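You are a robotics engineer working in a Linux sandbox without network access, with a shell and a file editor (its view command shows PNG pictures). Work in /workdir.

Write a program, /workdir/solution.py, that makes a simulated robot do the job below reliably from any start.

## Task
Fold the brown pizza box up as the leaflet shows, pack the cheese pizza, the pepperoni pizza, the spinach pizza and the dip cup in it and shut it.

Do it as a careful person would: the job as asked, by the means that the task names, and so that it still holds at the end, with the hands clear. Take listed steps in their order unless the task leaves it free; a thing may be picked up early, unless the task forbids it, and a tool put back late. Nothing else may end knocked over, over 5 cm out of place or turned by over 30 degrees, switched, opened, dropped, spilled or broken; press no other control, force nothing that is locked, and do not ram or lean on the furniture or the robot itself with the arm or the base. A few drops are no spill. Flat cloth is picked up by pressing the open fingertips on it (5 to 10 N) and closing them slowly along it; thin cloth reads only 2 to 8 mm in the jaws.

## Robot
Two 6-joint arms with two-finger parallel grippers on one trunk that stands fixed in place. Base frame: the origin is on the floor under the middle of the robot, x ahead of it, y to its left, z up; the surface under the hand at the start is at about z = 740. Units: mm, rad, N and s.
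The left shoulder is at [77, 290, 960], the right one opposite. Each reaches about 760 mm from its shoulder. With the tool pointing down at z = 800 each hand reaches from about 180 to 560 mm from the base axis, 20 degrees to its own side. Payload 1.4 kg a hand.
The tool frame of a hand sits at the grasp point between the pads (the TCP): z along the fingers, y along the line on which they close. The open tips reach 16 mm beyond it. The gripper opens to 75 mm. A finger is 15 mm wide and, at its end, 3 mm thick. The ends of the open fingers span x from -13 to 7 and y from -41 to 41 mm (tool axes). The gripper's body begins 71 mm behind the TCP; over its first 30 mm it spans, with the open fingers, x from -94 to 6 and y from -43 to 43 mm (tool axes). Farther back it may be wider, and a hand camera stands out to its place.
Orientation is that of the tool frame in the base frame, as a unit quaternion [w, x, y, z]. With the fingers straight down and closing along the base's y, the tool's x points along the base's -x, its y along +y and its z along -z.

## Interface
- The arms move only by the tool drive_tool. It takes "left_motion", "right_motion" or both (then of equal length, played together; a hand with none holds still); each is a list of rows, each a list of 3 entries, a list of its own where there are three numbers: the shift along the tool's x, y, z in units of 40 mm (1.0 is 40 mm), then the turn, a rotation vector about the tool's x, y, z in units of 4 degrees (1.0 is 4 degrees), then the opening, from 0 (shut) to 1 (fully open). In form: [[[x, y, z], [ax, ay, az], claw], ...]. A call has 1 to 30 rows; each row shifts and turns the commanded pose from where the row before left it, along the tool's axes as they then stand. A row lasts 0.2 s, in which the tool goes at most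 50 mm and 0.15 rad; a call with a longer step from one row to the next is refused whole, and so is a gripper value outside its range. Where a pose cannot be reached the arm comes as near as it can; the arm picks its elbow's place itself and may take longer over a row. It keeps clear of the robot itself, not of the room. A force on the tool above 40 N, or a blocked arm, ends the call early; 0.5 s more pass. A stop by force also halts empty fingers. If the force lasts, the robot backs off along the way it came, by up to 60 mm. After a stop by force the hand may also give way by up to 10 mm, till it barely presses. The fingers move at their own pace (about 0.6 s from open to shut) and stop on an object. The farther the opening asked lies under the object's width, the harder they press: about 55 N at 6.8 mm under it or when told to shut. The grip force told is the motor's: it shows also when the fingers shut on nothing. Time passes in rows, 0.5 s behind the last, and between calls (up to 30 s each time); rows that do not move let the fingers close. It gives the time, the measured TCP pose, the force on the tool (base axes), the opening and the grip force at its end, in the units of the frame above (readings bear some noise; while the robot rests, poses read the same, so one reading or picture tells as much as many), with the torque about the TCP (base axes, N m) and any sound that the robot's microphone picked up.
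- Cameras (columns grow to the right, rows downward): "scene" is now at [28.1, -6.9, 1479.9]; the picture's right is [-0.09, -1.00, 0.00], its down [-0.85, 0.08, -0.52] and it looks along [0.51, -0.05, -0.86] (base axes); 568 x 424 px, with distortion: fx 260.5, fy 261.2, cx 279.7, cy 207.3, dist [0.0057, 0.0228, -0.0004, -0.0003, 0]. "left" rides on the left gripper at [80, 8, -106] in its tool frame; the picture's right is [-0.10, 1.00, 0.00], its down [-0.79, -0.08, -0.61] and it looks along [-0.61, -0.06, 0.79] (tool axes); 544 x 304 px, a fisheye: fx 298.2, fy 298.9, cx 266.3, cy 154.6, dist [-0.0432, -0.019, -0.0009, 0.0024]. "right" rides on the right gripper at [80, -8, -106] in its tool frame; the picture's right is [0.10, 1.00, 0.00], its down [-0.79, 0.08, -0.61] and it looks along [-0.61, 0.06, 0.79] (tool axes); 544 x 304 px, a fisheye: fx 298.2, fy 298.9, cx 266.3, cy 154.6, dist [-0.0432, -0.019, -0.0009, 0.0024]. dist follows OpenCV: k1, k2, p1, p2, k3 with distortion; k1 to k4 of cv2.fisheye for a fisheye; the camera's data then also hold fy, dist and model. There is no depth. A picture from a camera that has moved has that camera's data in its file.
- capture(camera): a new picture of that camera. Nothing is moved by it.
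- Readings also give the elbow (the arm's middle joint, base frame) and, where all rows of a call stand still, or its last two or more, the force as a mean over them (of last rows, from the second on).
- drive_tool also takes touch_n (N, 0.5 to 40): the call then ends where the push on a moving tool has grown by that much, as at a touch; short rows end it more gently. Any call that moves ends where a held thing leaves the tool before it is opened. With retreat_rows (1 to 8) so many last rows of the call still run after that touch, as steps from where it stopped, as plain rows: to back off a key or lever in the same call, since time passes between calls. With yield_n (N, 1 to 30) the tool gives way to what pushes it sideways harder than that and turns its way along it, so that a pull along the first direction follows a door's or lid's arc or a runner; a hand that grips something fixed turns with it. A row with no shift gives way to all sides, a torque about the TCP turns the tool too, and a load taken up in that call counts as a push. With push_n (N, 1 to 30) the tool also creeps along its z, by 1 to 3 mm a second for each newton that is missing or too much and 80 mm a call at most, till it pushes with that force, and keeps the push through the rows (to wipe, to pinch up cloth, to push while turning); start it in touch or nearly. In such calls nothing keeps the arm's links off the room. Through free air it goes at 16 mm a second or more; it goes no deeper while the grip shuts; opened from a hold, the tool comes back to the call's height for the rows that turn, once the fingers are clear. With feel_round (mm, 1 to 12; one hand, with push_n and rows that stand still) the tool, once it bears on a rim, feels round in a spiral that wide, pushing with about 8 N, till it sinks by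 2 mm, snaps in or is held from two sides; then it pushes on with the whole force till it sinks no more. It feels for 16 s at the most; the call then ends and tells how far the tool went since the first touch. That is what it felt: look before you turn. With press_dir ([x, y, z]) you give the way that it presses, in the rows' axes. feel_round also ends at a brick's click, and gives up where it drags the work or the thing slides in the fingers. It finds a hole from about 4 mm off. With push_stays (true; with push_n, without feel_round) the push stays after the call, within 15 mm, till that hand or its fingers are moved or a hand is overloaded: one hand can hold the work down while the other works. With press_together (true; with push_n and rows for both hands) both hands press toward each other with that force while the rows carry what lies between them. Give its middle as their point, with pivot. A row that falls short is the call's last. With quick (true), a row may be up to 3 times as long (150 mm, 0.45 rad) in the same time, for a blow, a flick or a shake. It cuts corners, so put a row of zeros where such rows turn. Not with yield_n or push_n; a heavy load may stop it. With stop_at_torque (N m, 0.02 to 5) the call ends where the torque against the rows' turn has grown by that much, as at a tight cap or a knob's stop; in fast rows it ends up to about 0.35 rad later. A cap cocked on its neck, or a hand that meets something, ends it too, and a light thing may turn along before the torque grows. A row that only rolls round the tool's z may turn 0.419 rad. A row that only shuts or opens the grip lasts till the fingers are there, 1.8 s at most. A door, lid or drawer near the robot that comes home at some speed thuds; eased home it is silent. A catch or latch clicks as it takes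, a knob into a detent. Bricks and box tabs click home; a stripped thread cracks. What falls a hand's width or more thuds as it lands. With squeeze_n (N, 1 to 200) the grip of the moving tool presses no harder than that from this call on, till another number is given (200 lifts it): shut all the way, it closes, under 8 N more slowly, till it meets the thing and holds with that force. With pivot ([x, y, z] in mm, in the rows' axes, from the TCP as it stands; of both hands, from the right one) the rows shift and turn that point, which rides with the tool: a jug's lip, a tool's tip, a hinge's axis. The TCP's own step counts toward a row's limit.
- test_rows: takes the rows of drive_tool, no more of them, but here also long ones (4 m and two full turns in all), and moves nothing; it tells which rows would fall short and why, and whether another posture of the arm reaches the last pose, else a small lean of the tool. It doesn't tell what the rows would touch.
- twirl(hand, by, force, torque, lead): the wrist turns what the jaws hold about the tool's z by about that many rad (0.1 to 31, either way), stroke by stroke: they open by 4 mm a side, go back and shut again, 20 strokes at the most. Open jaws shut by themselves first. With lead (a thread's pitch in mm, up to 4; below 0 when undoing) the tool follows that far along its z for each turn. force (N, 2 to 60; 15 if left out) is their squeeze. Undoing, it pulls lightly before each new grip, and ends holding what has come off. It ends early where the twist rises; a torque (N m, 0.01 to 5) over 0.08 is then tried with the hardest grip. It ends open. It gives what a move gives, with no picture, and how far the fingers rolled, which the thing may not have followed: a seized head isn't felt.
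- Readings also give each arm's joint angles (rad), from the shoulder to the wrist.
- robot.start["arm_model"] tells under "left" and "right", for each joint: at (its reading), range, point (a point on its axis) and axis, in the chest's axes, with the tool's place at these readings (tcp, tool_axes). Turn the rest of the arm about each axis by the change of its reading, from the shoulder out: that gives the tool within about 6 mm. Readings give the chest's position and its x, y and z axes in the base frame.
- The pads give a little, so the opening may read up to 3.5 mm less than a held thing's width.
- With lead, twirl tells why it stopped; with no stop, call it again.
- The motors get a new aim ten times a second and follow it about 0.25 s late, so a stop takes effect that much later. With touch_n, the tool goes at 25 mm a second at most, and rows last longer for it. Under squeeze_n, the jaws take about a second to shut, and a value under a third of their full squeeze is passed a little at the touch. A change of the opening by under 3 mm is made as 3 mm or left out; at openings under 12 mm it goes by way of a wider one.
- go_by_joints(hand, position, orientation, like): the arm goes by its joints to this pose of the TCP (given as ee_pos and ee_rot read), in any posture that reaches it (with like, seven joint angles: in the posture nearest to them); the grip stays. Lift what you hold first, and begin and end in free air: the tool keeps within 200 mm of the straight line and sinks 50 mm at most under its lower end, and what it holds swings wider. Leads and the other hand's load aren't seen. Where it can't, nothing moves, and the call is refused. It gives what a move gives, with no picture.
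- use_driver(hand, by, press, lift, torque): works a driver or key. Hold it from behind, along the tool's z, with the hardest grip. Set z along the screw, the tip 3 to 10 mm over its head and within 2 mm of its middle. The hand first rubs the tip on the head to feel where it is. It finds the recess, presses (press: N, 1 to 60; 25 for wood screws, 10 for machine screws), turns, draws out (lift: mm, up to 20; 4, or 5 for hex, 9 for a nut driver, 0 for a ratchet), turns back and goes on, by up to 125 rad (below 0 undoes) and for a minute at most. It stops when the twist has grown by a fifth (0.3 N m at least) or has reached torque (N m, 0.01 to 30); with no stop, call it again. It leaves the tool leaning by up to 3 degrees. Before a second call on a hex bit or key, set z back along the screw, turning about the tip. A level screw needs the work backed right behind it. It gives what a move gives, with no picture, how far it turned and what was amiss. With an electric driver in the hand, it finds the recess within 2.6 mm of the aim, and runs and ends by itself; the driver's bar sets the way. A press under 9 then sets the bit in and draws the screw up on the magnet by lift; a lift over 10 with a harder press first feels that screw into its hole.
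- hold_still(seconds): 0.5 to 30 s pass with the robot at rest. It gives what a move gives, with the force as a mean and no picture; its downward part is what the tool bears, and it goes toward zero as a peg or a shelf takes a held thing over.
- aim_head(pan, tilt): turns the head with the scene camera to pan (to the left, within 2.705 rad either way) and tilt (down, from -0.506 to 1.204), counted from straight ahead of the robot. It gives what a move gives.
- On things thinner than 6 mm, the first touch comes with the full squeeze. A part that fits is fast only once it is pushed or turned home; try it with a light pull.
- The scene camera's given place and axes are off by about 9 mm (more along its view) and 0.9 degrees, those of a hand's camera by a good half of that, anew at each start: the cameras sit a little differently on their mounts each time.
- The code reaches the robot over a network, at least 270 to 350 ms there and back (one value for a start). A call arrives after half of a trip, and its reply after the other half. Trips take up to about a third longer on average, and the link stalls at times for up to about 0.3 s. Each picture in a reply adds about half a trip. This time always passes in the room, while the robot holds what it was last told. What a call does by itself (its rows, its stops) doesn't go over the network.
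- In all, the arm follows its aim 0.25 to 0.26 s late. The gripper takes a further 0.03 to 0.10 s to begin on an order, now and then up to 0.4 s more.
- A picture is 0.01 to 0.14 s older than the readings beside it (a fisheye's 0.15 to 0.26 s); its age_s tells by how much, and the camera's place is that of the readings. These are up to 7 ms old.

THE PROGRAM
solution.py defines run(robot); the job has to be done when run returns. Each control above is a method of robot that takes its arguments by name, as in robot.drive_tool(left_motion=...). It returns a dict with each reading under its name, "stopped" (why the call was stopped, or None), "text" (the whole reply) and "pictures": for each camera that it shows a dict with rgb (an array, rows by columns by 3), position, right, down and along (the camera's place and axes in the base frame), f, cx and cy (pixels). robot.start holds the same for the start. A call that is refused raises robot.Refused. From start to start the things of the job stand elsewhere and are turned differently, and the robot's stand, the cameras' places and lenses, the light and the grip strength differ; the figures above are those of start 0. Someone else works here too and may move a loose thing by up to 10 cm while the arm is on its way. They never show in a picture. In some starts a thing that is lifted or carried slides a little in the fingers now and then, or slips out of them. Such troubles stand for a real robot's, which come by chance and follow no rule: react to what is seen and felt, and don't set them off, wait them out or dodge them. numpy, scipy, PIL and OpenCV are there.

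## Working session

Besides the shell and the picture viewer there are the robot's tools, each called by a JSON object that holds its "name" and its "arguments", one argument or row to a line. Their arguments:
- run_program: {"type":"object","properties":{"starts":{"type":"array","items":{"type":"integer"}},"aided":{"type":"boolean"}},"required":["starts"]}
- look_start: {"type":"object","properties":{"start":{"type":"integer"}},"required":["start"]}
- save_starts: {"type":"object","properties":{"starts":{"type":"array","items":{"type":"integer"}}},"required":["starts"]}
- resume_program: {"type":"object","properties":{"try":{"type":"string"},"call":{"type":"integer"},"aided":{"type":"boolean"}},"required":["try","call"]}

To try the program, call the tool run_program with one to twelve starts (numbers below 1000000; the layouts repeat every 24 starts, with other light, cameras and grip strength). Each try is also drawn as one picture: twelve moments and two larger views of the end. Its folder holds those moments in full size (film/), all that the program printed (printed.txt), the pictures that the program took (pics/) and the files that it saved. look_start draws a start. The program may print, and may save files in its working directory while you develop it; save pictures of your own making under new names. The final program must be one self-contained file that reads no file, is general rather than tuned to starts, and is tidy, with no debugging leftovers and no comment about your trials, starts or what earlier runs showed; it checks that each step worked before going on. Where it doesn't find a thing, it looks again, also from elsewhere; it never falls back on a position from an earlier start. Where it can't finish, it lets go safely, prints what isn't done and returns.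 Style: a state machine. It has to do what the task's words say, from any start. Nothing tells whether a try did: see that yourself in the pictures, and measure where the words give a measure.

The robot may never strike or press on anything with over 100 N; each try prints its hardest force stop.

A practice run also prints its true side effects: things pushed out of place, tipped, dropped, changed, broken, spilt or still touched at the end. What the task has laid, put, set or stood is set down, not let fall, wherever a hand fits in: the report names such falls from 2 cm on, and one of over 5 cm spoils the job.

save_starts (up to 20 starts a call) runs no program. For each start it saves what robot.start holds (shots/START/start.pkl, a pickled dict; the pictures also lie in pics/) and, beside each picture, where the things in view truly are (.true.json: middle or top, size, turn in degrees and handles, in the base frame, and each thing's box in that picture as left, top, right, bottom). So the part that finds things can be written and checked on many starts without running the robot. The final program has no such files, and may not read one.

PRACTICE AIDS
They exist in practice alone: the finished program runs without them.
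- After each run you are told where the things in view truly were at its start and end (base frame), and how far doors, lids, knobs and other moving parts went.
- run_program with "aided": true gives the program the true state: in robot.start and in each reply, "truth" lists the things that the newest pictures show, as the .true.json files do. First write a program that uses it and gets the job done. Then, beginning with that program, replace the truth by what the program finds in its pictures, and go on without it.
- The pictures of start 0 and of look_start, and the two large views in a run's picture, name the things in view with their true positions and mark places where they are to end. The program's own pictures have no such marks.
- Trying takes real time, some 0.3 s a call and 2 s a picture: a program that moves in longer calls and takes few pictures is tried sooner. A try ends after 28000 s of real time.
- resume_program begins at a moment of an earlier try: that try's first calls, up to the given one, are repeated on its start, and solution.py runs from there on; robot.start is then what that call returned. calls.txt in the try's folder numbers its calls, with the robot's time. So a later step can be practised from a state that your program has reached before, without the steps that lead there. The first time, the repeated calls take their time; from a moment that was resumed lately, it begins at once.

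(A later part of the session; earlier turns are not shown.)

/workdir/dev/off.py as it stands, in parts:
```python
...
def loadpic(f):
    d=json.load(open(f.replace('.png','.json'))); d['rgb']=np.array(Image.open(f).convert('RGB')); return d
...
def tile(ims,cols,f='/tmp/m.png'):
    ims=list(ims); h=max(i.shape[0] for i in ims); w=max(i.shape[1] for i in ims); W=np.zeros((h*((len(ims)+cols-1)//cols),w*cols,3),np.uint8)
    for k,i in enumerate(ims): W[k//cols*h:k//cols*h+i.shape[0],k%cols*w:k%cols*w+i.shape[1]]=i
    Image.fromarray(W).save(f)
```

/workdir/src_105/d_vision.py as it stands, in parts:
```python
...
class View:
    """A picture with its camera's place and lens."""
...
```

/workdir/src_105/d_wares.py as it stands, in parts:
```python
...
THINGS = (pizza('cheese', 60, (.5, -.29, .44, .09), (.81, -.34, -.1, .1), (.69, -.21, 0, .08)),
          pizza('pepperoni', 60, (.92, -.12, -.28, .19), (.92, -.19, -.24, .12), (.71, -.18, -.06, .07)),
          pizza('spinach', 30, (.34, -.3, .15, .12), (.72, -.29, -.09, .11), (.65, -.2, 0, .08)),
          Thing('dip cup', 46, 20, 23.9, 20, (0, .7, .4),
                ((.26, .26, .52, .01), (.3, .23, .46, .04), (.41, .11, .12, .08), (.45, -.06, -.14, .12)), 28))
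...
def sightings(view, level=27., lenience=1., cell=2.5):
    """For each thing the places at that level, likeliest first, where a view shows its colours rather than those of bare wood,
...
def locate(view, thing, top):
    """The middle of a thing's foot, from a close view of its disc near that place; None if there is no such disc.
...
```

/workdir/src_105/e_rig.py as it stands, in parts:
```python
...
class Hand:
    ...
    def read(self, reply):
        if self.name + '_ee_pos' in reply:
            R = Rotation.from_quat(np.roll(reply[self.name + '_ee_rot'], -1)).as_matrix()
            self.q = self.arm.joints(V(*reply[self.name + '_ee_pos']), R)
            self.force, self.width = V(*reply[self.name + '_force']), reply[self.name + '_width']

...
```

View /tmp/m.png

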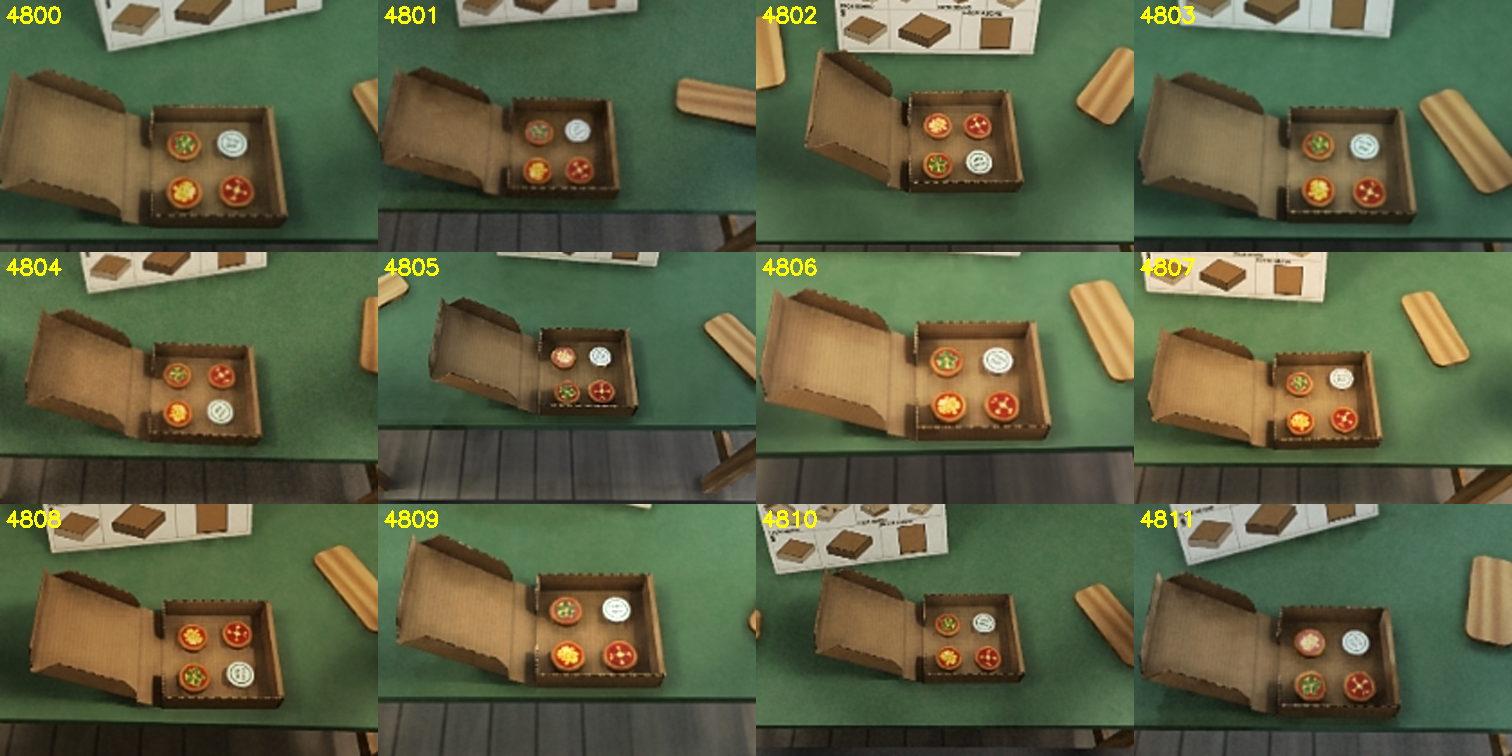

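View /tmp/fin0.png

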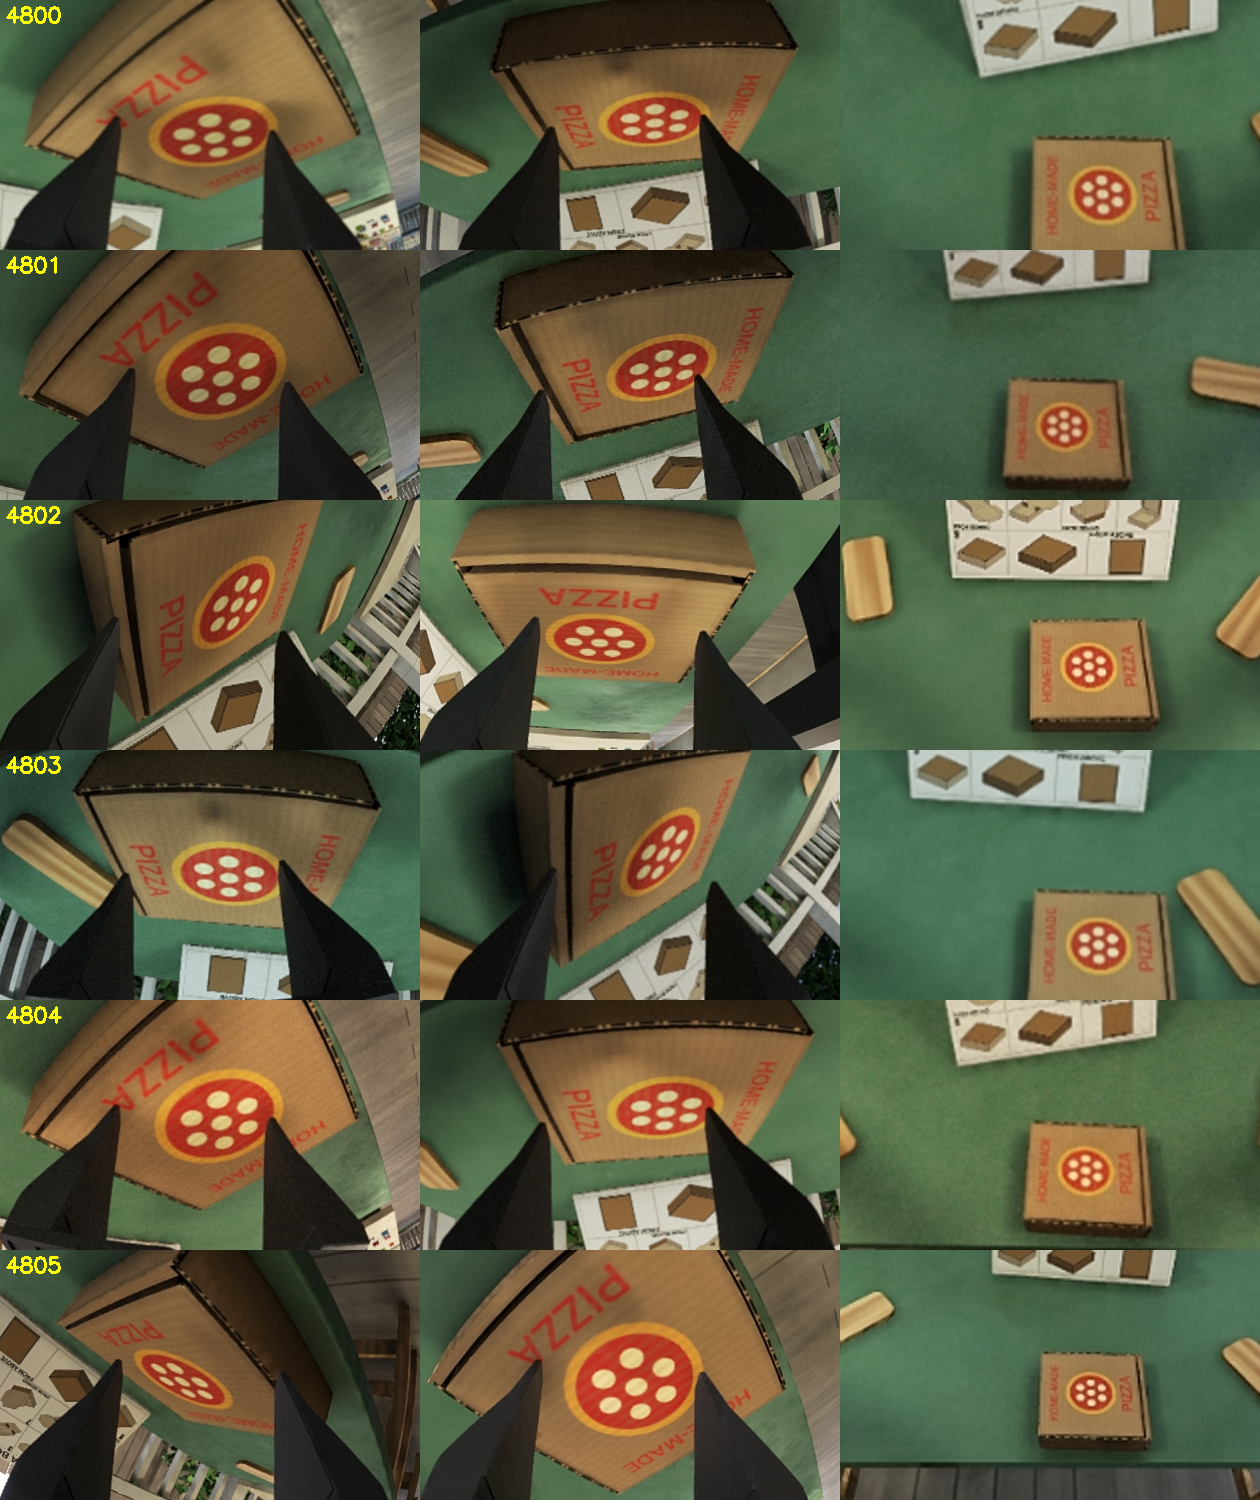

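View /tmp/fin1.png

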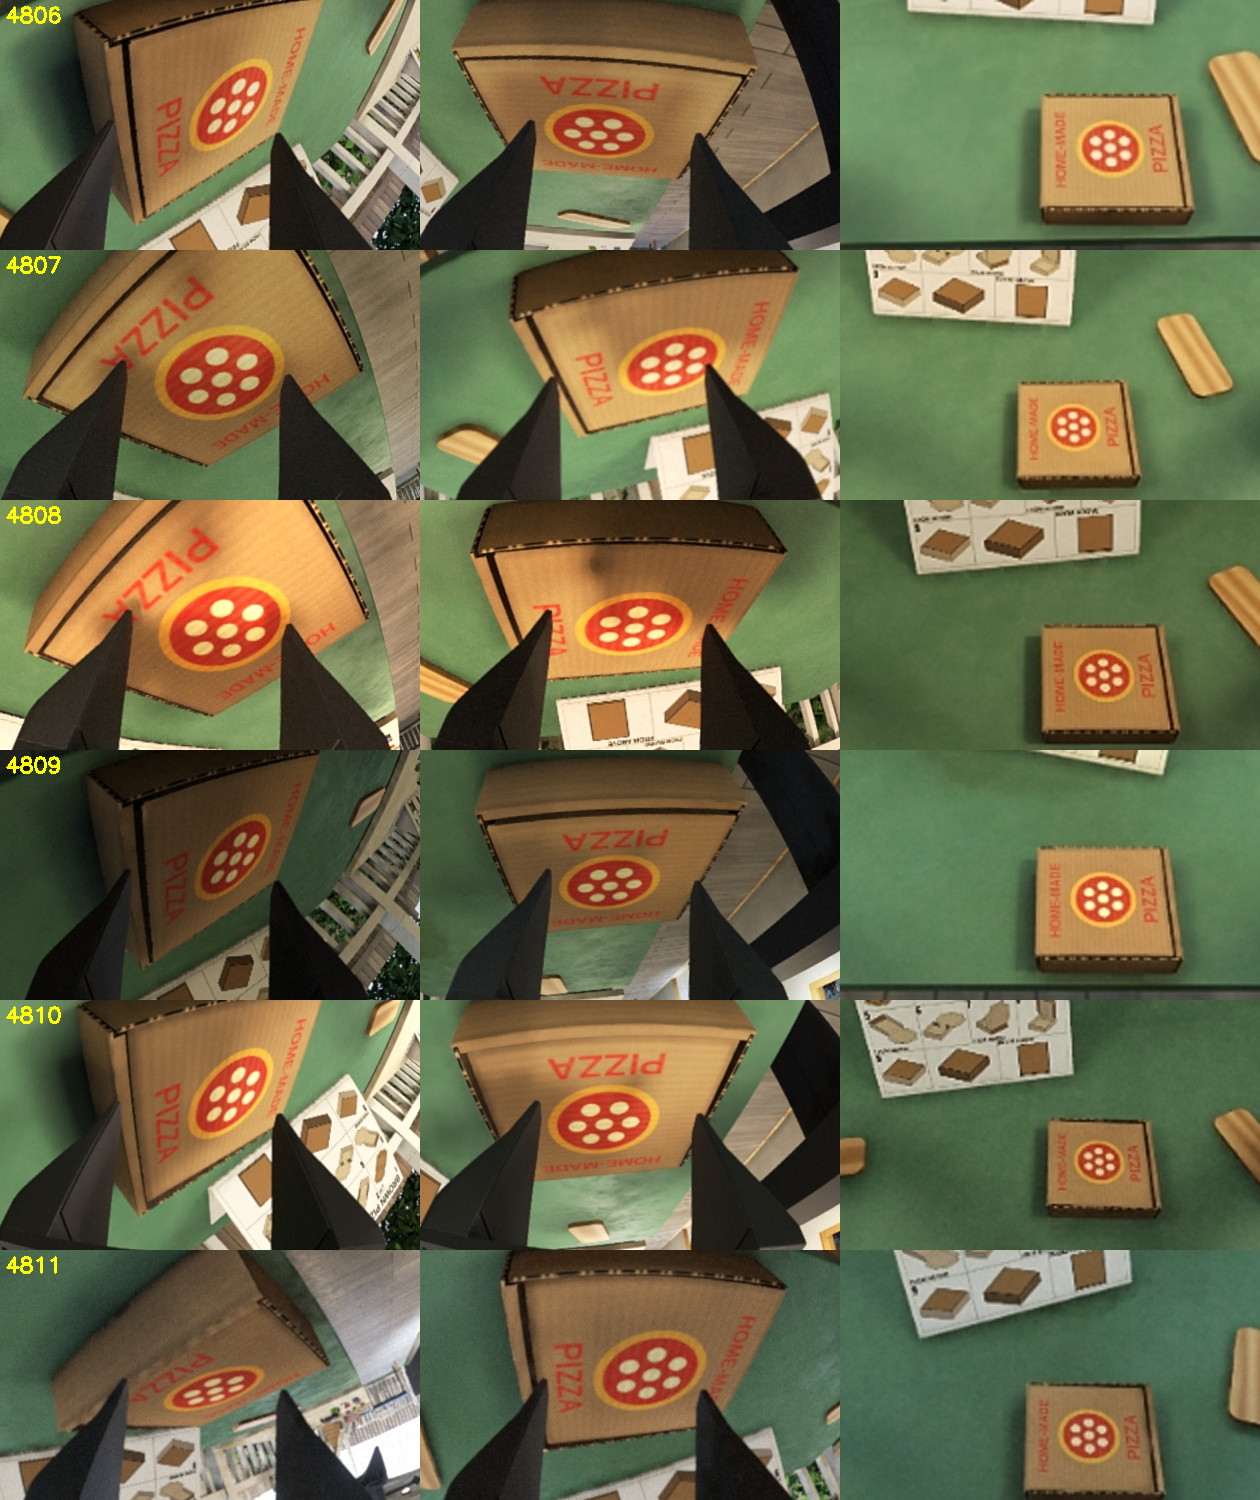

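```bash
cd /workdir; cat dev/pv.py; for s in 4800 4806; do echo == $s; n=$(grep -n 'held thing' runs/105_start$s/calls.txt | tail -1 | cut -d: -f1); grep 'held thing' runs/105_start$s/calls.txt | cut -c1-160; sed -n "$((n-4)),$((n+75))p" runs/105_start$s/calls.txt | grep -E 'capture|held|go_by' | cut -c1-100; done; ls runs/105_start4800/pics | tail -60 | tr '\n' ' '
```

```text
exec(open('/workdir/dev/off.py').read())
import sys
ims=[]
for n in sys.argv[2:]:
    d=pickle.load(open(f'/workdir/runs/{sys.argv[1]}/view{int(n):04d}.pkl','rb')); im=d['rgb']
    if not d['fisheye']: im=cv2.resize(im[110:310,90:450],None,fx=1.5,fy=1.5,interpolation=cv2.INTER_CUBIC)
    im=im.copy(); cv2.putText(im,n,(5,20),0,.7,(255,255,0),2); ims.append(im)
tile(ims,2 if len(ims)<5 else 3)
== 4800
== 4806
767_left.json 767_left.png 771_right.json 771_right.png 775_left.json 775_left.png 779_right.json 779_right.png 784_left.json 784_left.png 788_right.json 788_right.png 792_left.json 792_left.png 796_right.json 796_right.png 803_scene.json 803_scene.png 806_left.json 806_left.png 809_left.json 809_left.png 812_left.json 812_left.png 815_left.json 815_left.png 824_scene.json 824_scene.png 830_scene.json 830_scene.png 833_right.json 833_right.png 836_right.json 836_right.png 845_scene.json 845_scene.png 851_scene.json 851_scene.png 856_scene.json 856_scene.png 878_scene.json 878_scene.png 881_left.json 881_left.png 885_left.json 885_left.png 889_scene.json 889_scene.png 909_scene.json 909_scene.png 912_right.json 912_right.png 916_right.json 916_right.png 923_scene.json 923_scene.png 926_right.json 926_right.png 930_left.json 930_left.png sed: invalid option -- '4'
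Usage: sed [OPTION]... {script-only-if-no-other-script} [input-file]...

  -n, --quiet, --silent
                 suppress automatic printing of pattern space
      --debug
                 annotate program execution
  -e script, --expression=script
                 add the script to the commands to be executed
  -f script-file, --file=script-file
                 add the contents of script-file to the commands to be executed
  --follow-symlinks
                 follow symlinks when processing in place
  -i[SUFFIX], --in-place[=SUFFIX]
                 edit files in place (makes backup if SUFFIX supplied)
  -l N, --line-length=N
                 specify the desired line-wrap length for the 'l' command
  --posix
                 disable all GNU extensions.
  -E, -r, --regexp-extended
                 use extended regular expressions in the script
                 (for portability use POSIX -E).
  -s, --separate
                 consider files as separate rather than as a single,
                 continuous long stream.
      --sandbox
                 operate in sandbox mode (disable e/r/w commands).
  -u, --unbuffered
                 load minimal amounts of data from the input files and flush
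                 the output buffers more often
  -z, --null-data
                 separate lines by NUL characters
      --help     display this help and exit
      --version  output version information and exit

If no -e, --expression, -f, or --file option is given, then the first
non-option argument is taken as the sed script to interpret.  All
remaining arguments are names of input files; if no input files are
specified, then the standard input is read.

GNU sed home page: <https://www.gnu.org/software/sed/>.
General help using GNU software: <https://www.gnu.org/gethelp/>.
sed: invalid option -- '4'
Usage: sed [OPTION]... {script-only-if-no-other-script} [input-file]...

  -n, --quiet, --silent
                 suppress automatic printing of pattern space
      --debug
                 annotate program execution
  -e script, --expression=script
                 add the script to the commands to be executed
  -f script-file, --file=script-file
                 add the contents of script-file to the commands to be executed
  --follow-symlinks
                 follow symlinks when processing in place
  -i[SUFFIX], --in-place[=SUFFIX]
                 edit files in place (makes backup if SUFFIX supplied)
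  -l N, --line-length=N
                 specify the desired line-wrap length for the 'l' command
  --posix
                 disable all GNU extensions.
  -E, -r, --regexp-extended
                 use extended regular expressions in the script
                 (for portability use POSIX -E).
  -s, --separate
                 consider files as separate rather than as a single,
                 continuous long stream.
      --sandbox
                 operate in sandbox mode (disable e/r/w commands).
  -u, --unbuffered
                 load minimal amounts of data from the input files and flush
                 the output buffers more often
  -z, --null-data
                 separate lines by NUL characters
      --help     display this help and exit
      --version  output version information and exit

If no -e, --expression, -f, or --file option is given, then the first
non-option argument is taken as the sed script to interpret.  All
remaining arguments are names of input files; if no input files are
specified, then the standard input is read.

GNU sed home page: <https://www.gnu.org/software/sed/>.
General help using GNU software: <https://www.gnu.org/gethelp/>.
```

```bash
cd /workdir; for s in 4800 4806; do echo == $s; grep -n go_by runs/105_start$s/calls.txt | cut -c1-60 | tr '\n' ';'; echo; done; sed -n 660,690p runs/105_start4800/calls.txt | cut -c1-110; ls runs/105_start4800/pics/*.png | sed 's/.*\///; s/.png//' | tail -62 | tr '\n' ' '; echo;  ls runs/105_start4806/pics/*.png | sed 's/.*\///; s/.png//' | sort -n | tail -52 | tr '\n' ' '
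```

```text
== 4800
3:3 6.7 s go_by_joints;5:5 11.9 s go_by_joints;491:491 1475.5 s go_by_joints;494:494 1486.3 s go_by_joints;682:682 1994.0 s go_by_joints;685:685 2002.1 s go_by_joints;691:691 2010.2 s go_by_joints;694:694 2015.8 s go_by_joints;749:749 2169.4 s go_by_joints;752:752 2177.7 s go_by_joints;
== 4806
3:3 5.1 s go_by_joints;5:5 10.4 s go_by_joints;88:88 209.6 s go_by_joints;91:91 219.5 s go_by_joints;122:122 309.9 s go_by_joints;125:125 319.9 s go_by_joints;169:169 445.1 s go_by_joints;172:172 455.5 s go_by_joints;205:205 551.7 s go_by_joints;208:208 562.1 s go_by_joints;254:254 680.3 s go_by_joints;257:257 689.5 s go_by_joints;289:289 781.3 s go_by_joints;292:292 791.4 s go_by_joints;899:899 2680.4 s go_by_joints;902:902 2688.3 s go_by_joints;908:908 2696.3 s go_by_joints;911:911 2701.9 s go_by_joints;
660 1946.7 s drive_tool
661 1948.4 s drive_tool
662 1950.5 s drive_tool
663 1952.8 s drive_tool
664 1957.3 s drive_tool
665 1957.6 s capture
666 1962.5 s drive_tool
667 1964.0 s drive_tool
668 1964.3 s capture
669 1967.3 s drive_tool
670 1968.8 s drive_tool
671 1969.1 s capture
672 1970.6 s drive_tool
673 1972.7 s drive_tool
674 1974.6 s drive_tool
675 1977.6 s drive_tool
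676 1979.3 s drive_tool
677 1980.8 s drive_tool
678 1982.7 s drive_tool
679 1988.4 s drive_tool
680 1990.8 s drive_tool
681 1993.0 s drive_tool
682 1994.0 s go_by_joints
683 1996.5 s drive_tool
684 2001.0 s drive_tool
685 2002.1 s go_by_joints
686 2002.5 s capture
687 2003.6 s capture
688 2004.2 s capture
689 2007.0 s drive_tool
690 2009.1 s drive_tool
559_scene 582_scene 585_left 589_right 610_scene 618_scene 635_scene 638_left 642_right 652_scene 663_scene 666_left 670_left 674_left 677_left 687_scene 693_scene 696_right 699_right 708_scene 714_scene 717_left 720_left 735_scene 736_scene 737_scene 744_scene 747_left 751_left 755_right 759_left 763_right 767_left 771_right 775_left 779_right 784_left 788_right 792_left 796_right 803_scene 806_left 809_left 812_left 815_left 824_scene 830_scene 833_right 836_right 845_scene 851_scene 856_scene 878_scene 881_left 885_left 889_scene 909_scene 912_right 916_right 923_scene 926_right 930_left 
741_right 748_scene 770_scene 773_left 777_right 785_scene 804_scene 807_left 811_right 820_scene 837_scene 840_left 844_right 852_scene 863_scene 866_left 870_left 890_scene 893_left 896_left 906_scene 912_scene 915_right 918_right 928_scene 934_scene 937_left 940_left 955_scene 956_scene 957_scene 964_scene 967_left 970_left 973_left 982_scene 988_scene 991_right 994_right 1003_scene 1009_scene 1015_scene 1037_scene 1040_left 1044_left 1048_scene 1068_scene 1071_right 1075_right 1082_scene 1085_right 1089_right 
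```

```bash
cd /workdir; cat > dev/pp.py <<'E'
exec(open('/workdir/dev/off.py').read())
import sys,glob
ims=[]
for n in sys.argv[2:]:
    f=glob.glob(f'/workdir/runs/{sys.argv[1]}/pics/{int(n):03d}_*.png')[0]; im=cv2.imread(f)[...,::-1]
    if 'scene' in f: im=cv2.resize(im[110:330,30:424],(544,304),interpolation=cv2.INTER_CUBIC)
    im=im.copy(); cv2.putText(im,n,(5,20),0,.7,(255,255,0),2); ims.append(im)
tile(ims,2 if len(ims)<5 else 3)
E
python3 dev/pp.py 105_start4800 714 720 735 744 747 751 803 806 809 812 815 824; cp /tmp/m.png /tmp/m1.png; python3 dev/pp.py 105_start4806 940 955 964 967 970 973; cat src/d_wares.py
```

```text
# ---------------------------------------------------------------- the things to be packed

CIRCLE = rot(Z, np.arange(0, 360, 7.5))[:, :, 0]


@dataclass(frozen=True)
class Thing:
    """A round thing with a disc on its top, a pizza's sauce or the cup's lid. Its colours are those of the middle, the disc's rim,
    what is next to that and what is round about, each as redness, blueness, brightness and unevenness."""
    name: str
    width: float
    height: float
    disc: float         # the disc's radius
    level: float        # its height over the foot
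    contrast: tuple     # weights of redness, blueness and brightness that set it off
    colours: tuple
    leeway: float       # how badly its colours may fit

    def balls(self, middle):
        """Balls all round its side, for any leading axes of its middle."""
        return middle[..., None, :] + CIRCLE[::6] * (self.width - self.height) / 2, np.full(8, self.height / 2 + 1)


def pizza(topping, leeway, *colours):
    return Thing(topping + ' pizza', 55, 17, 20.8, 15, (1, .3, 0), (*colours, (.5, -.12, -.1, .12)), leeway)


THINGS = (pizza('cheese', 60, (.5, -.29, .44, .09), (.81, -.34, -.1, .1), (.69, -.21, 0, .08)),
          pizza('pepperoni', 60, (.92, -.12, -.28, .19), (.92, -.19, -.24, .12), (.71, -.18, -.06, .07)),
          pizza('spinach', 30, (.34, -.3, .15, .12), (.72, -.29, -.09, .11), (.65, -.2, 0, .08)),
          Thing('dip cup', 46, 20, 23.9, 20, (0, .7, .4),
                ((.26, .26, .52, .01), (.3, .23, .46, .04), (.41, .11, .12, .08), (.45, -.06, -.14, .12)), 28))
WOOD = (.52, -.08, .1, .03), (.54, -.1, .02, .04), (.54, -.1, -.02, .06), (.48, -.08, -.05, .14)


def sightings(view, level=27., lenience=1., cell=2.5):
    """For each thing the places at that level, likeliest first, where a view shows its colours rather than those of bare wood,
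    but not on the leaflet's paper."""
    grid = np.stack(np.meshgrid(np.arange(150, 900, cell), np.arange(-650, 650, cell), [TABLE + level], indexing='ij'), -1)[:, :, 0]
    shown, radius, rings = view.colours(grid), np.hypot(*np.mgrid[-15:16, -15:16]) * cell, []
    shown = cv2.GaussianBlur(shown, (0, 0), 2.4 / cell) if view.fisheye else shown
    for inner, outer in ((0, 12), (18, 22), (23, 27), (32, 37)):
        ring = ((radius >= inner) & (radius < outer)).astype(np.float32)
        mean, square = (cv2.filter2D(image, -1, ring / ring.sum()) for image in (shown, shown[..., 0] ** 2))
        rings.append(np.dstack([mean, np.sqrt(abs(square - mean[..., 0] ** 2))]))
    leeway = V([.05, .12, .07, .04], [.07, .12, .09, .04], [.05, .05, .07, .03], [.2, .07, .15, .15])

    def misfit_of(colours):
        off = np.stack(rings, 2) - colours
        return (((off - off[:, :, :3].mean(2, keepdims=True) * [.3, .3, .7, 0]) / leeway) ** 2).sum((2, 3))

    misfits, wood, found, around = {thing: misfit_of(thing.colours) for thing in THINGS}, misfit_of(WOOD), {}, np.ones((25, 25))
    paper = cv2.blur(((shown[..., 1] > .1) & (shown[..., 2] > .15)).astype(np.float32), (40, 40)) > .27
    best = cv2.erode(np.min(list(misfits.values()), 0), around)
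    for thing, misfit in misfits.items():
        likely = ((misfit == cv2.erode(misfit, around)) & (misfit < np.minimum(best + 6, wood)) & (misfit < thing.leeway * lenience)
                  & ~paper & view.shows(grid, 8))
        found[thing] = grid[likely][np.argsort((2 * misfit - best)[likely])]
    return found


def disc_near(view, thing, top):
    """The share of a circle that a view shows as the rim of the thing's disc near that place, its middle, and how high the thing's
    foot is over the table, to judge by its size."""
    radii, radius = np.arange(13, 32, .5), thing.disc
    for reach in (6, 4, 2.5):
        tint = cv2.GaussianBlur(view.colours(top + CIRCLE[:, None] * radii[:, None]) @ V(*thing.contrast), (5, 1), 0)
        fall = ((tint[:, :-4] - tint[:, 4:]) * (abs(radii[2:-2] - radius) < reach)
                * (tint[:, :-4] > V(*thing.contrast) @ thing.colours[2][:3]))
        edges, weight, terms = radii[2:-2][fall.argmax(1)], np.clip(fall.max(1), 1e-3, .2), np.c_[CIRCLE[:, :2], np.ones(len(CIRCLE))]
        fit = V(0, 0, radius)
        for scale in (4, 2, 1, .7):
            trust = weight / (1 + ((terms @ fit - edges) / scale) ** 2)
            fit = np.linalg.lstsq(terms * trust[:, None], edges * trust, rcond=None)[0]
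        top, radius = top + V(*fit[:2], 0), fit[2]
    height = view.p[2] + (top - view.p)[2] * thing.disc / radius - thing.level - TABLE
    return ((abs(terms @ fit - edges) < 1.2) & (weight > .06)).mean() * (-15 < height < 27), top, height


def table_round(view, foot, radius):
    """The share of a circle round a thing's foot on which a view shows the table."""
    return is_green(np.log(sample(view.rgb, view.project(foot + CIRCLE * radius)) + 12.)).mean()


def locate(view, thing, top):
    """The middle of a thing's foot, from a close view of its disc near that place; None if there is no such disc.
    The disc's size and the colour round it tell whether the thing stands on a board or on the table."""
    share, top, height = max((disc_near(view, thing, top + aside) for aside in (0, *6 * CIRCLE[::8], *13 * CIRCLE[::4])),
                             key=lambda disc: disc[0])
    say('disc', thing.name, round(share, 2), round(height, 1))
    if share < .5:
        return None
    ground = TABLE + BOARD * (height - BOARD / 2 > 25 * (table_round(view, top - thing.level * Z, 35) - .4))
    return view.on_level(top, ground + thing.level) - thing.level * Z


def drift(earlier, view, top):
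    """How far aside a later view shows the thing with this top; None if it is not within a centimetre."""
    grid = top + np.dstack([*np.mgrid[-38:39, -38:39], np.zeros((77, 77))])
    before, now = (cv2.GaussianBlur(each.colours(grid).astype(np.float32), (0, 0), 1.2) for each in (earlier, view))
    match = cv2.matchTemplate(now, before[10:-10, 10:-10], cv2.TM_CCOEFF_NORMED)
    say('drift', match.max(), np.unravel_index(match.argmax(), match.shape))
    return V(*np.unravel_index(match.argmax(), match.shape), 10) - 10 if match.max() > .6 else None
```

View /tmp/m1.png

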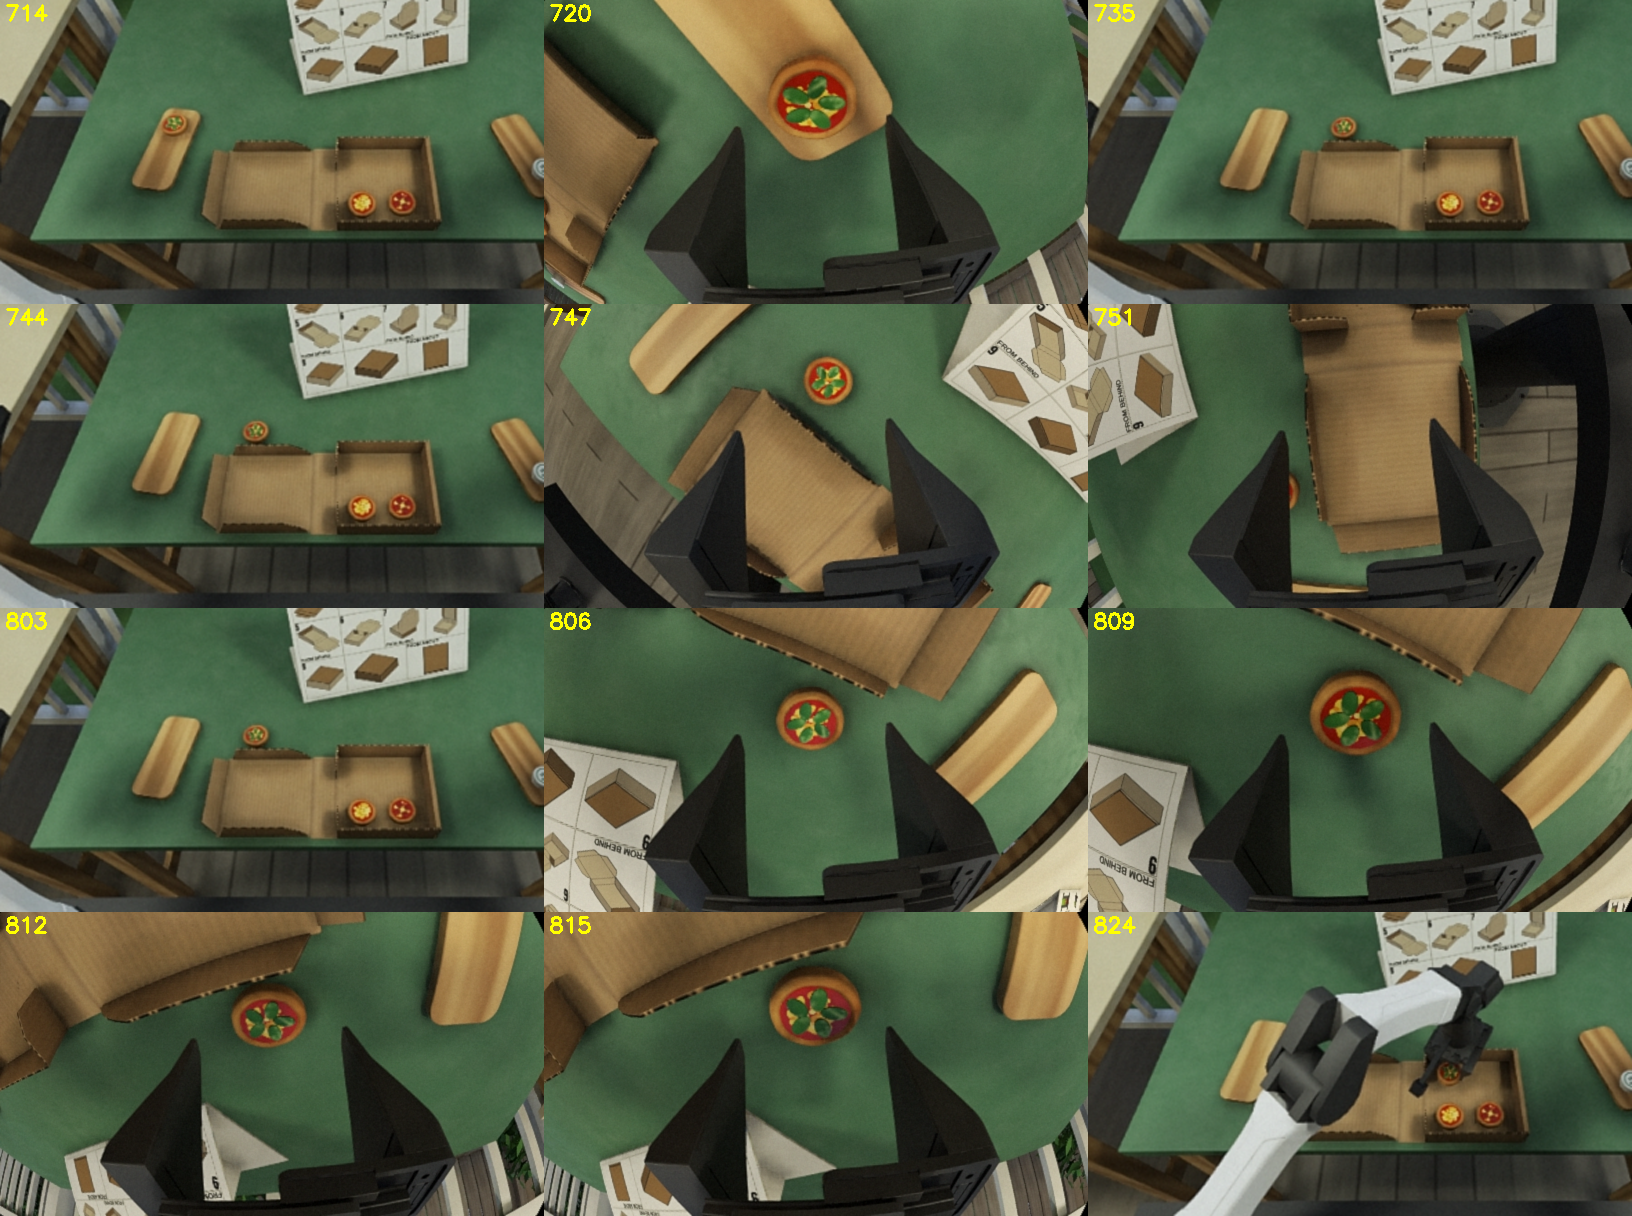

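View /tmp/m.png

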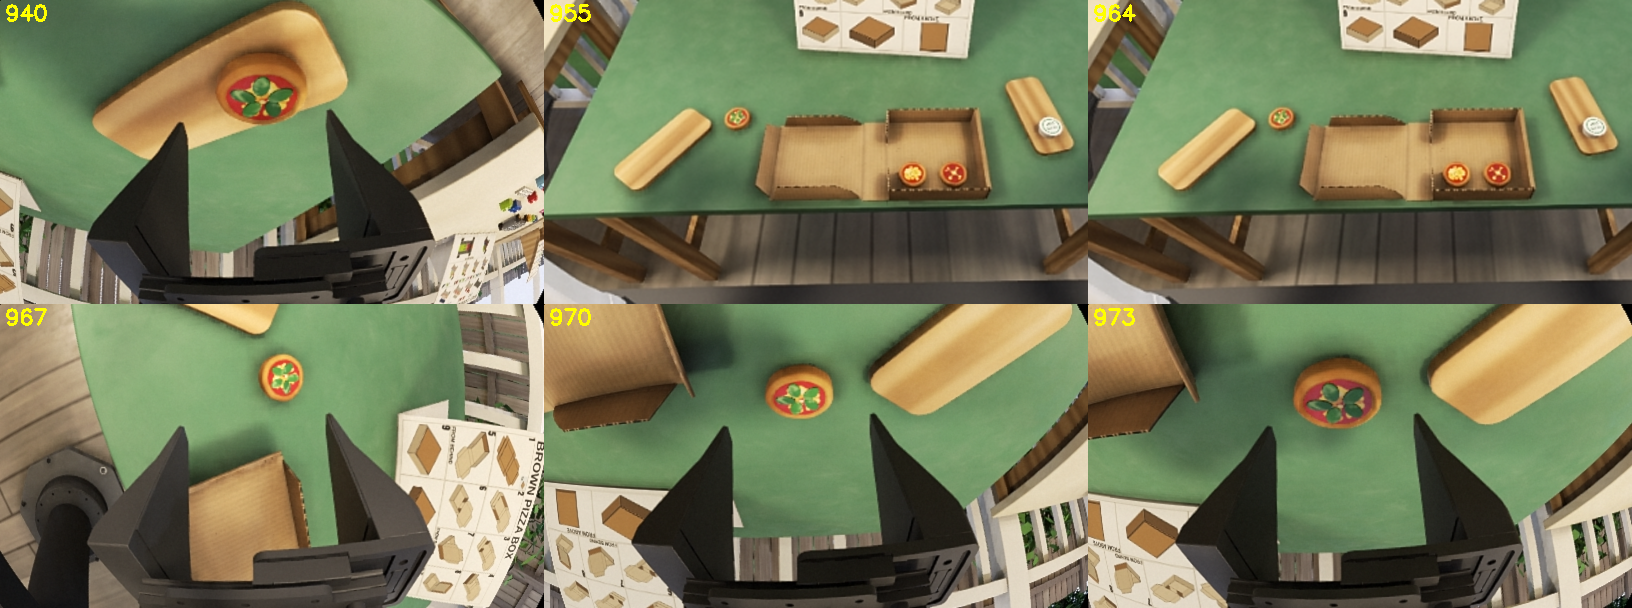

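```bash
cd /workdir; cat dev/off.py; cat runs/105_start4800/pics/747_left.json | tr -d ' \n'; echo; sed -n 1,140p src/d_vision.py
```

```text
import json, glob, pickle, time, os
from PIL import Image
for f in sorted(glob.glob('/workdir/src/[a-z]_*.py')): exec(open(f).read())
np.set_printoptions(precision=1, suppress=True, linewidth=200)
def loadpic(f):
    d=json.load(open(f.replace('.png','.json'))); d['rgb']=np.array(Image.open(f).convert('RGB')); return d
def start(s): return pickle.load(open(f'/workdir/shots/{s}/start.pkl','rb'))
def truth(s):
    th={}
    for c in ['scene','left','right']:
        for t in json.load(open(f'/workdir/shots/{s}/pics/000_{c}.true.json'))['things']: th[t['name']]=t
    return th
def truebox(t):
    y=t['yaw']; return Box(*t['centre'][:2],y,1) if abs(y)<90 else Box(*t['centre'][:2],y%360-180,-1)
def draw(v,box,sc=2):
    im=cv2.resize(v.rgb,None,fx=sc,fy=sc,interpolation=cv2.INTER_CUBIC); idx,pt,n,backed=v.outline(box); uv=v.project(pt)
    for p,k in zip(uv,backed): cv2.circle(im,(int((p[0]+.5)*sc),int((p[1]+.5)*sc)),1,(0,255,255) if k else (255,0,255),-1)
    return im
def tile(ims,cols,f='/tmp/m.png'):
    ims=list(ims); h=max(i.shape[0] for i in ims); w=max(i.shape[1] for i in ims); W=np.zeros((h*((len(ims)+cols-1)//cols),w*cols,3),np.uint8)
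    for k,i in enumerate(ims): W[k//cols*h:k//cols*h+i.shape[0],k%cols*w:k%cols*w+i.shape[1]]=i
    Image.fromarray(W).save(f)
{"position":[512.6,190.5,1077.2],"right":[0.6683,-0.7411,-0.0645],"down":[-0.7158,-0.6643,0.2152],"along":[-0.2023,-0.0977,-0.9744],"f":298.2,"cx":266.3,"cy":154.6,"fy":298.9,"dist":[-0.0432,-0.019,-0.0009,0.0024],"model":"fisheye","age_s":0.189}


# ---------------------------------------------------------------- pictures

def sample(image, uv):
    """An image's values at a row or a table of places."""
    uv = np.asarray(uv, np.float32)
    if uv.ndim == 2:
        return sample(image, np.r_[uv, [(0, 0)]][None])[0, :-1]
    return cv2.remap(image, uv[..., 0], uv[..., 1], cv2.INTER_LINEAR, borderMode=cv2.BORDER_REPLICATE)


def is_green(log_rgb):
    red, green, blue = np.moveaxis(log_rgb, -1, 0)
    return (green - red > .11) & (green - blue > .05)


class View:
    """A picture with its camera's place and lens."""

    def __init__(self, picture):
        self.rgb = picture['rgb']
        self.p = V(*picture['position'])
        self.R = Rotation.from_matrix(np.c_[picture['right'], picture['down'], picture['along']]).as_matrix()
        self.f, self.c = V(picture['f'], picture.get('fy', picture['f'])), V(picture['cx'], picture['cy'])
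        self.dist, self.fisheye = V(*picture.get('dist', [0] * 5)), picture.get('model') == 'fisheye'
        rgb = cv2.GaussianBlur(self.rgb.astype(np.float32), (0, 0), .7) + 6
        self.brown, light = (rgb[..., 0] - rgb[..., 1]) / cv2.GaussianBlur(rgb[..., :2].mean(2), (0, 0), 4), np.log(rgb.mean(2))
        black = ((rgb.max(2) < 81) & (np.ptp(rgb, axis=2) < 14)).astype(np.uint8)
        self.hidden = cv2.dilate(cv2.morphologyEx(black, cv2.MORPH_OPEN, np.ones((4, 4))), np.ones((7, 7))).astype(np.float32)
        warm = np.log(rgb[..., 0] / rgb[..., 2]) - self.table_colour @ V(1, 0, -1)
        by_table = cv2.dilate(is_green(np.log(rgb)).astype(np.uint8), np.ones((5, 5)))
        self.card = np.clip(np.where(by_table, self.brown * 8 - .2, (warm - .37) * 10), -1, 1) * (1 - self.hidden)
        down, right = np.gradient(light)
        self.grain = cv2.GaussianBlur(np.dstack([right ** 2, 2 * right * down, down ** 2]), (0, 0), 1.5 if self.fisheye else .7)

    def pixels(self, points):
        """Pixels of points given in the camera's axes."""
        k, xy = self.dist, points[..., :2]
        if self.fisheye:
            r = norm(xy) + 1e-9
            angle = np.minimum(np.arctan2(r, points[..., 2]), 1.45)
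            return xy * (angle * np.polyval([*k[3::-1], 1], angle ** 2) / r)[..., None] * self.f + self.c
        xy = xy / np.maximum(points[..., 2:], 1e-3)
        r2 = (xy ** 2).sum(-1)[..., None]
        slant = 2 * xy * (xy @ k[3:1:-1])[..., None] + r2 * k[3:1:-1]
        return (xy * np.polyval([k[4], k[1], k[0], 1], r2) + slant) * self.f + self.c

    def project(self, points):
        return self.pixels((points - self.p) @ self.R)

    def rays(self, uv):
        K = V([self.f[0], 0, self.c[0]], [0, self.f[1], self.c[1]], [0, 0, 1])
        undo = cv2.fisheye.undistortPoints if self.fisheye else cv2.undistortPoints
        xy = undo(np.asarray(uv, float).reshape(-1, 1, 2), K, self.dist[:4] if self.fisheye else self.dist)[:, 0]
        return unit(np.c_[xy, np.ones(len(xy))]) @ self.R.T

    def on_level(self, points, z):
        """Where the rays through these points meet that level."""
        ray = points - self.p
        return self.p + ray * (z - self.p[2]) / np.minimum(ray[..., 2:], -1e-3)

    def anchor(self, old, new):
        """Moves the camera along with the box, where that turns out to lie elsewhere."""
        turn = rot(Z, new.yaw - old.yaw)
        self.p, self.R = new.centre + turn @ (self.p - old.centre), turn @ self.R

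    def shows(self, points, margin=4):
        uv = self.project(points)
        ahead = unit(points - self.p) @ self.R[:, 2] > .3
        return ahead & (uv > margin).all(-1) & (uv < V(*self.rgb.shape[1::-1]) - 1 - margin).all(-1)

    @cached_property
    def table_colour(self):
        shown = np.log(self.rgb + 12.)
        green = is_green(shown)
        return np.median(shown[green] if green.any() else shown[0], 0)

    def colours(self, points):
        """Redness, blueness and brightness at these points: logarithms, counted from those of the table."""
        shown = np.log(sample(self.rgb, self.project(points)) + 12.) - self.table_colour
        return (shown @ V([1, 0, 0], [-1, -1, 1], [0, 1, 0])).astype(np.float32)

    def outline(self, box, wanted=True):
        """Of the wanted border points, those in view: their indices, where the card's colour ends, outward normals in the picture,
        and whether card lies behind them. A cut face in view is dark, so the colour ends short of it."""
        index = np.flatnonzero(wanted & self.shows(box.rim[0]))
        point, along, out, normal = (part[index] for part in box.rim)
        ray = unit(point - self.p)
        away = unit(np.cross(along, ray))
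        away *= np.sign((away * out).sum(1))[:, None]
        face = np.sign((away * normal).sum(1)) * np.where(box.CUT[index] & ((out * ray).sum(1) < 0), -.5, 1)
        point = point + normal * face[:, None] * CARD / 2
        uv = self.project(point)
        across = unit(self.project(point + along) - uv)[:, ::-1] * [1, -1]
        across *= np.sign((across * (self.project(point + away) - uv)).sum(1))[:, None]
        before, *behind = box.hits(self.p, point + V(0, 1.5, 5)[:, None, None] * away, box.OWNER[index])
        seen = (before > .985) & (abs((along * ray).sum(1)) < .95) & (sample(self.hidden, uv) == 0)
        return index[seen], point[seen], across[seen], np.isfinite(behind).any(0)[seen]

    def unclaimed(self, box, moving):
        """The pixels that are away from the cut edges that stay."""
        mask = np.ones(self.card.shape, np.float32)
        for u, v in self.project(self.outline(box, box.CUT & ~moving)[1]).round().astype(int):
            cv2.circle(mask, (u, v), 5 if self.fisheye else 1, 0, -1)
        return mask

    def match(self, box, moving, unclaimed):
        """How well the box explains the picture: by the card that it covers, and by the moving cut edges,
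        which show as a row of flutes where they face the camera and else as a line."""
        point, _, out, _ = box.rim
        uv, mask = self.project(point), np.zeros(self.card.shape, np.uint8)
        for i in range(len(NAMES)):
            cv2.fillPoly(mask, [(uv[box.OWNER == i] * 8).round().astype(np.int32)], 1, shift=3)
        index, _, across, _ = self.outline(box, box.CUT & moving)
        fluted = (out * unit(self.p - point)).sum(1)[index, None] > .4
        u, v = np.moveaxis([across, np.where(fluted & self.fisheye, across[:, ::-1] * [1, -1], across)], -1, 0)
        sharp = np.sqrt(abs((sample(self.grain, uv[index]) * np.dstack([u * u, u * v, v * v])).sum(-1)))
        cell = norm(box.centre - self.p) / self.f[0] / 4
        return self.card[mask > 0].sum() * cell ** 2 + (np.minimum(sharp / .08, 1.5) - .4).mean(0) @ sample(unclaimed, uv[index])

    def shows_undone(self, box, name):
        """Whether the picture is better explained with that crease all but flat."""
        moving = box.carried([name])
        mask = self.unclaimed(box, moving)
        return self.match(box.folded({name: 8}), moving, mask) > self.match(box, moving, mask) + 12

    def steps(self, uv, across, reach):
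        """How far along each normal the step from card to table lies, whether there is one, and whether the ground would show one."""
        offsets = np.arange(-reach - 2, reach + 2.1, .5)
        line = uv[:, None] + across[:, None] * offsets[:, None]
        brown = np.mean([sample(self.brown, line + along * (across[:, None, ::-1] * [1, -1])) for along in (-2.5, 0, 2.5)], 0)
        offsets = offsets[4:-4]
        step = (brown[:, :-8] - brown[:, 8:]) * (sample(self.hidden, line[:, 4:-4]) == 0) * (brown[:, :-8] > 0)
        best = (step * (1 - .3 * (offsets / reach) ** 2)).argmax(1)
        top = step[np.arange(len(best)), best]
        weight = np.maximum(step - .6 * top[:, None], 0) * (abs(offsets - offsets[best][:, None]) < 3)
        found = (top > .13) & (best > 0) & (best < len(offsets) - 1)
        telling = (brown[:, -1] < -.13) | (brown[:, -1] > .13) & (sample(self.card, line[:, -1]) > .5)
        return (weight * offsets).sum(1) / (weight.sum(1) + 1e-9), found, found | telling
```

```bash
cd /workdir; cat > /tmp/t1.py <<'E'
exec(open('/workdir/dev/off.py').read())
def say(*a): print('   ',*a)
for run,n in (('105_start4800',747),('105_start4806',967),('105_start4800',806),('105_start4806',970)):
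    v=View(loadpic(glob.glob(f'/workdir/runs/{run}/pics/{n}_*.png')[0]))
    for level in (27,15):
        for len_ in (1,1.3,1.6,2):
            s=sightings(v,level,len_); print(n,level,len_,{t.name[:4]:x[:,:2].tolist() for t,x in s.items() if len(x)})
    t=THINGS[2]
    for top in sightings(v,27,2)[t]: print(locate(v,t,top))
E
OMP_NUM_THREADS=1 python3 /tmp/t1.py; ls dev
```

```text
747 27 1 {}
747 27 1.3 {}
747 27 1.6 {}
747 27 2 {'spin': [[522.5, 202.5]]}
747 15 1 {}
747 15 1.3 {}
747 15 1.6 {'spin': [[522.5, 202.5]]}
747 15 2 {'spin': [[522.5, 202.5]]}
    disc spinach pizza 0.98 -10.0
[521.9 202.1 740. ]
967 27 1 {}
967 27 1.3 {'spin': [[520.0, 355.0]]}
967 27 1.6 {'spin': [[520.0, 355.0]]}
967 27 2 {'spin': [[520.0, 355.0]]}
967 15 1 {'spin': [[527.5, 352.5]]}
967 15 1.3 {'spin': [[527.5, 352.5]]}
967 15 1.6 {'spin': [[527.5, 352.5]]}
967 15 2 {'spin': [[527.5, 352.5]]}
    disc spinach pizza 0.92 -13.5
[529.1 352.6 740. ]
806 27 1 {'dip ': [[632.5, 607.5], [507.5, 622.5]]}
806 27 1.3 {'dip ': [[632.5, 607.5], [507.5, 622.5]]}
806 27 1.6 {'dip ': [[632.5, 607.5], [507.5, 622.5], [407.5, 510.0], [407.5, 292.5]]}
806 27 2 {'spin': [[512.5, 190.0]], 'dip ': [[632.5, 607.5], [507.5, 622.5], [407.5, 510.0], [407.5, 292.5], [542.5, 497.5], [507.5, 405.0], [480.0, 280.0]]}
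806 15 1 {'dip ': [[645.0, 635.0], [587.5, 642.5]]}
806 15 1.3 {'dip ': [[645.0, 635.0], [587.5, 642.5]]}
806 15 1.6 {'spin': [[520.0, 192.5]], 'dip ': [[645.0, 635.0], [587.5, 642.5], [410.0, 532.5], [410.0, 302.5]]}
806 15 2 {'spin': [[520.0, 192.5]], 'dip ': [[645.0, 635.0], [587.5, 642.5], [410.0, 532.5], [410.0, 302.5], [550.0, 520.0], [512.5, 420.0]]}
    disc spinach pizza 0.98 -8.7
[520.8 193.8 740. ]
970 27 1 {}
970 27 1.3 {'dip ': [[875.0, 317.5], [872.5, 402.5]]}
970 27 1.6 {'dip ': [[875.0, 317.5], [872.5, 402.5], [752.5, 620.0]]}
970 27 2 {'dip ': [[875.0, 317.5], [872.5, 402.5], [752.5, 620.0], [872.5, 235.0], [872.5, 465.0]]}
970 15 1 {}
970 15 1.3 {}
970 15 1.6 {'spin': [[525.0, 335.0]], 'dip ': [[787.5, 642.5]]}
970 15 2 {'spin': [[525.0, 335.0]], 'dip ': [[787.5, 642.5]]}
D.npy
angles.py
arc.py
b.sh
base.py
bot.py
box.py
cal.py
cam.py
ck.py
clean.sh
crop.py
cv.py
d.sh
dry.py
e1.py
e10.py
e11.py
e12.py
e13.py
e2.py
e3.py
e4.py
e5.py
e6.py
e7.py
e8.py
e9.py
e_pry.py
ear.py
ed.py
ev.py
exp.py
fake.py
fill.py
fin.py
fitguard.py
fitpair.py
fitpair2.py
fitpair3.py
fitpair4.py
fitpair5.py
hook.py
ins.py
kin.py
kn.py
last.sh
lib0.py
lk.py
loc.py
loc2.py
lv.py
mk.sh
model.py
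mont.py
ncc.py
off.py
p.sh
pp.py
pry.py
pv.py
rm.py
sd.py
se.py
sg.py
sh.sh
slips.py
tr.sh
v3.py
vv.py
vz.py
w.sh
wh.py
wing.py
x.sh
```

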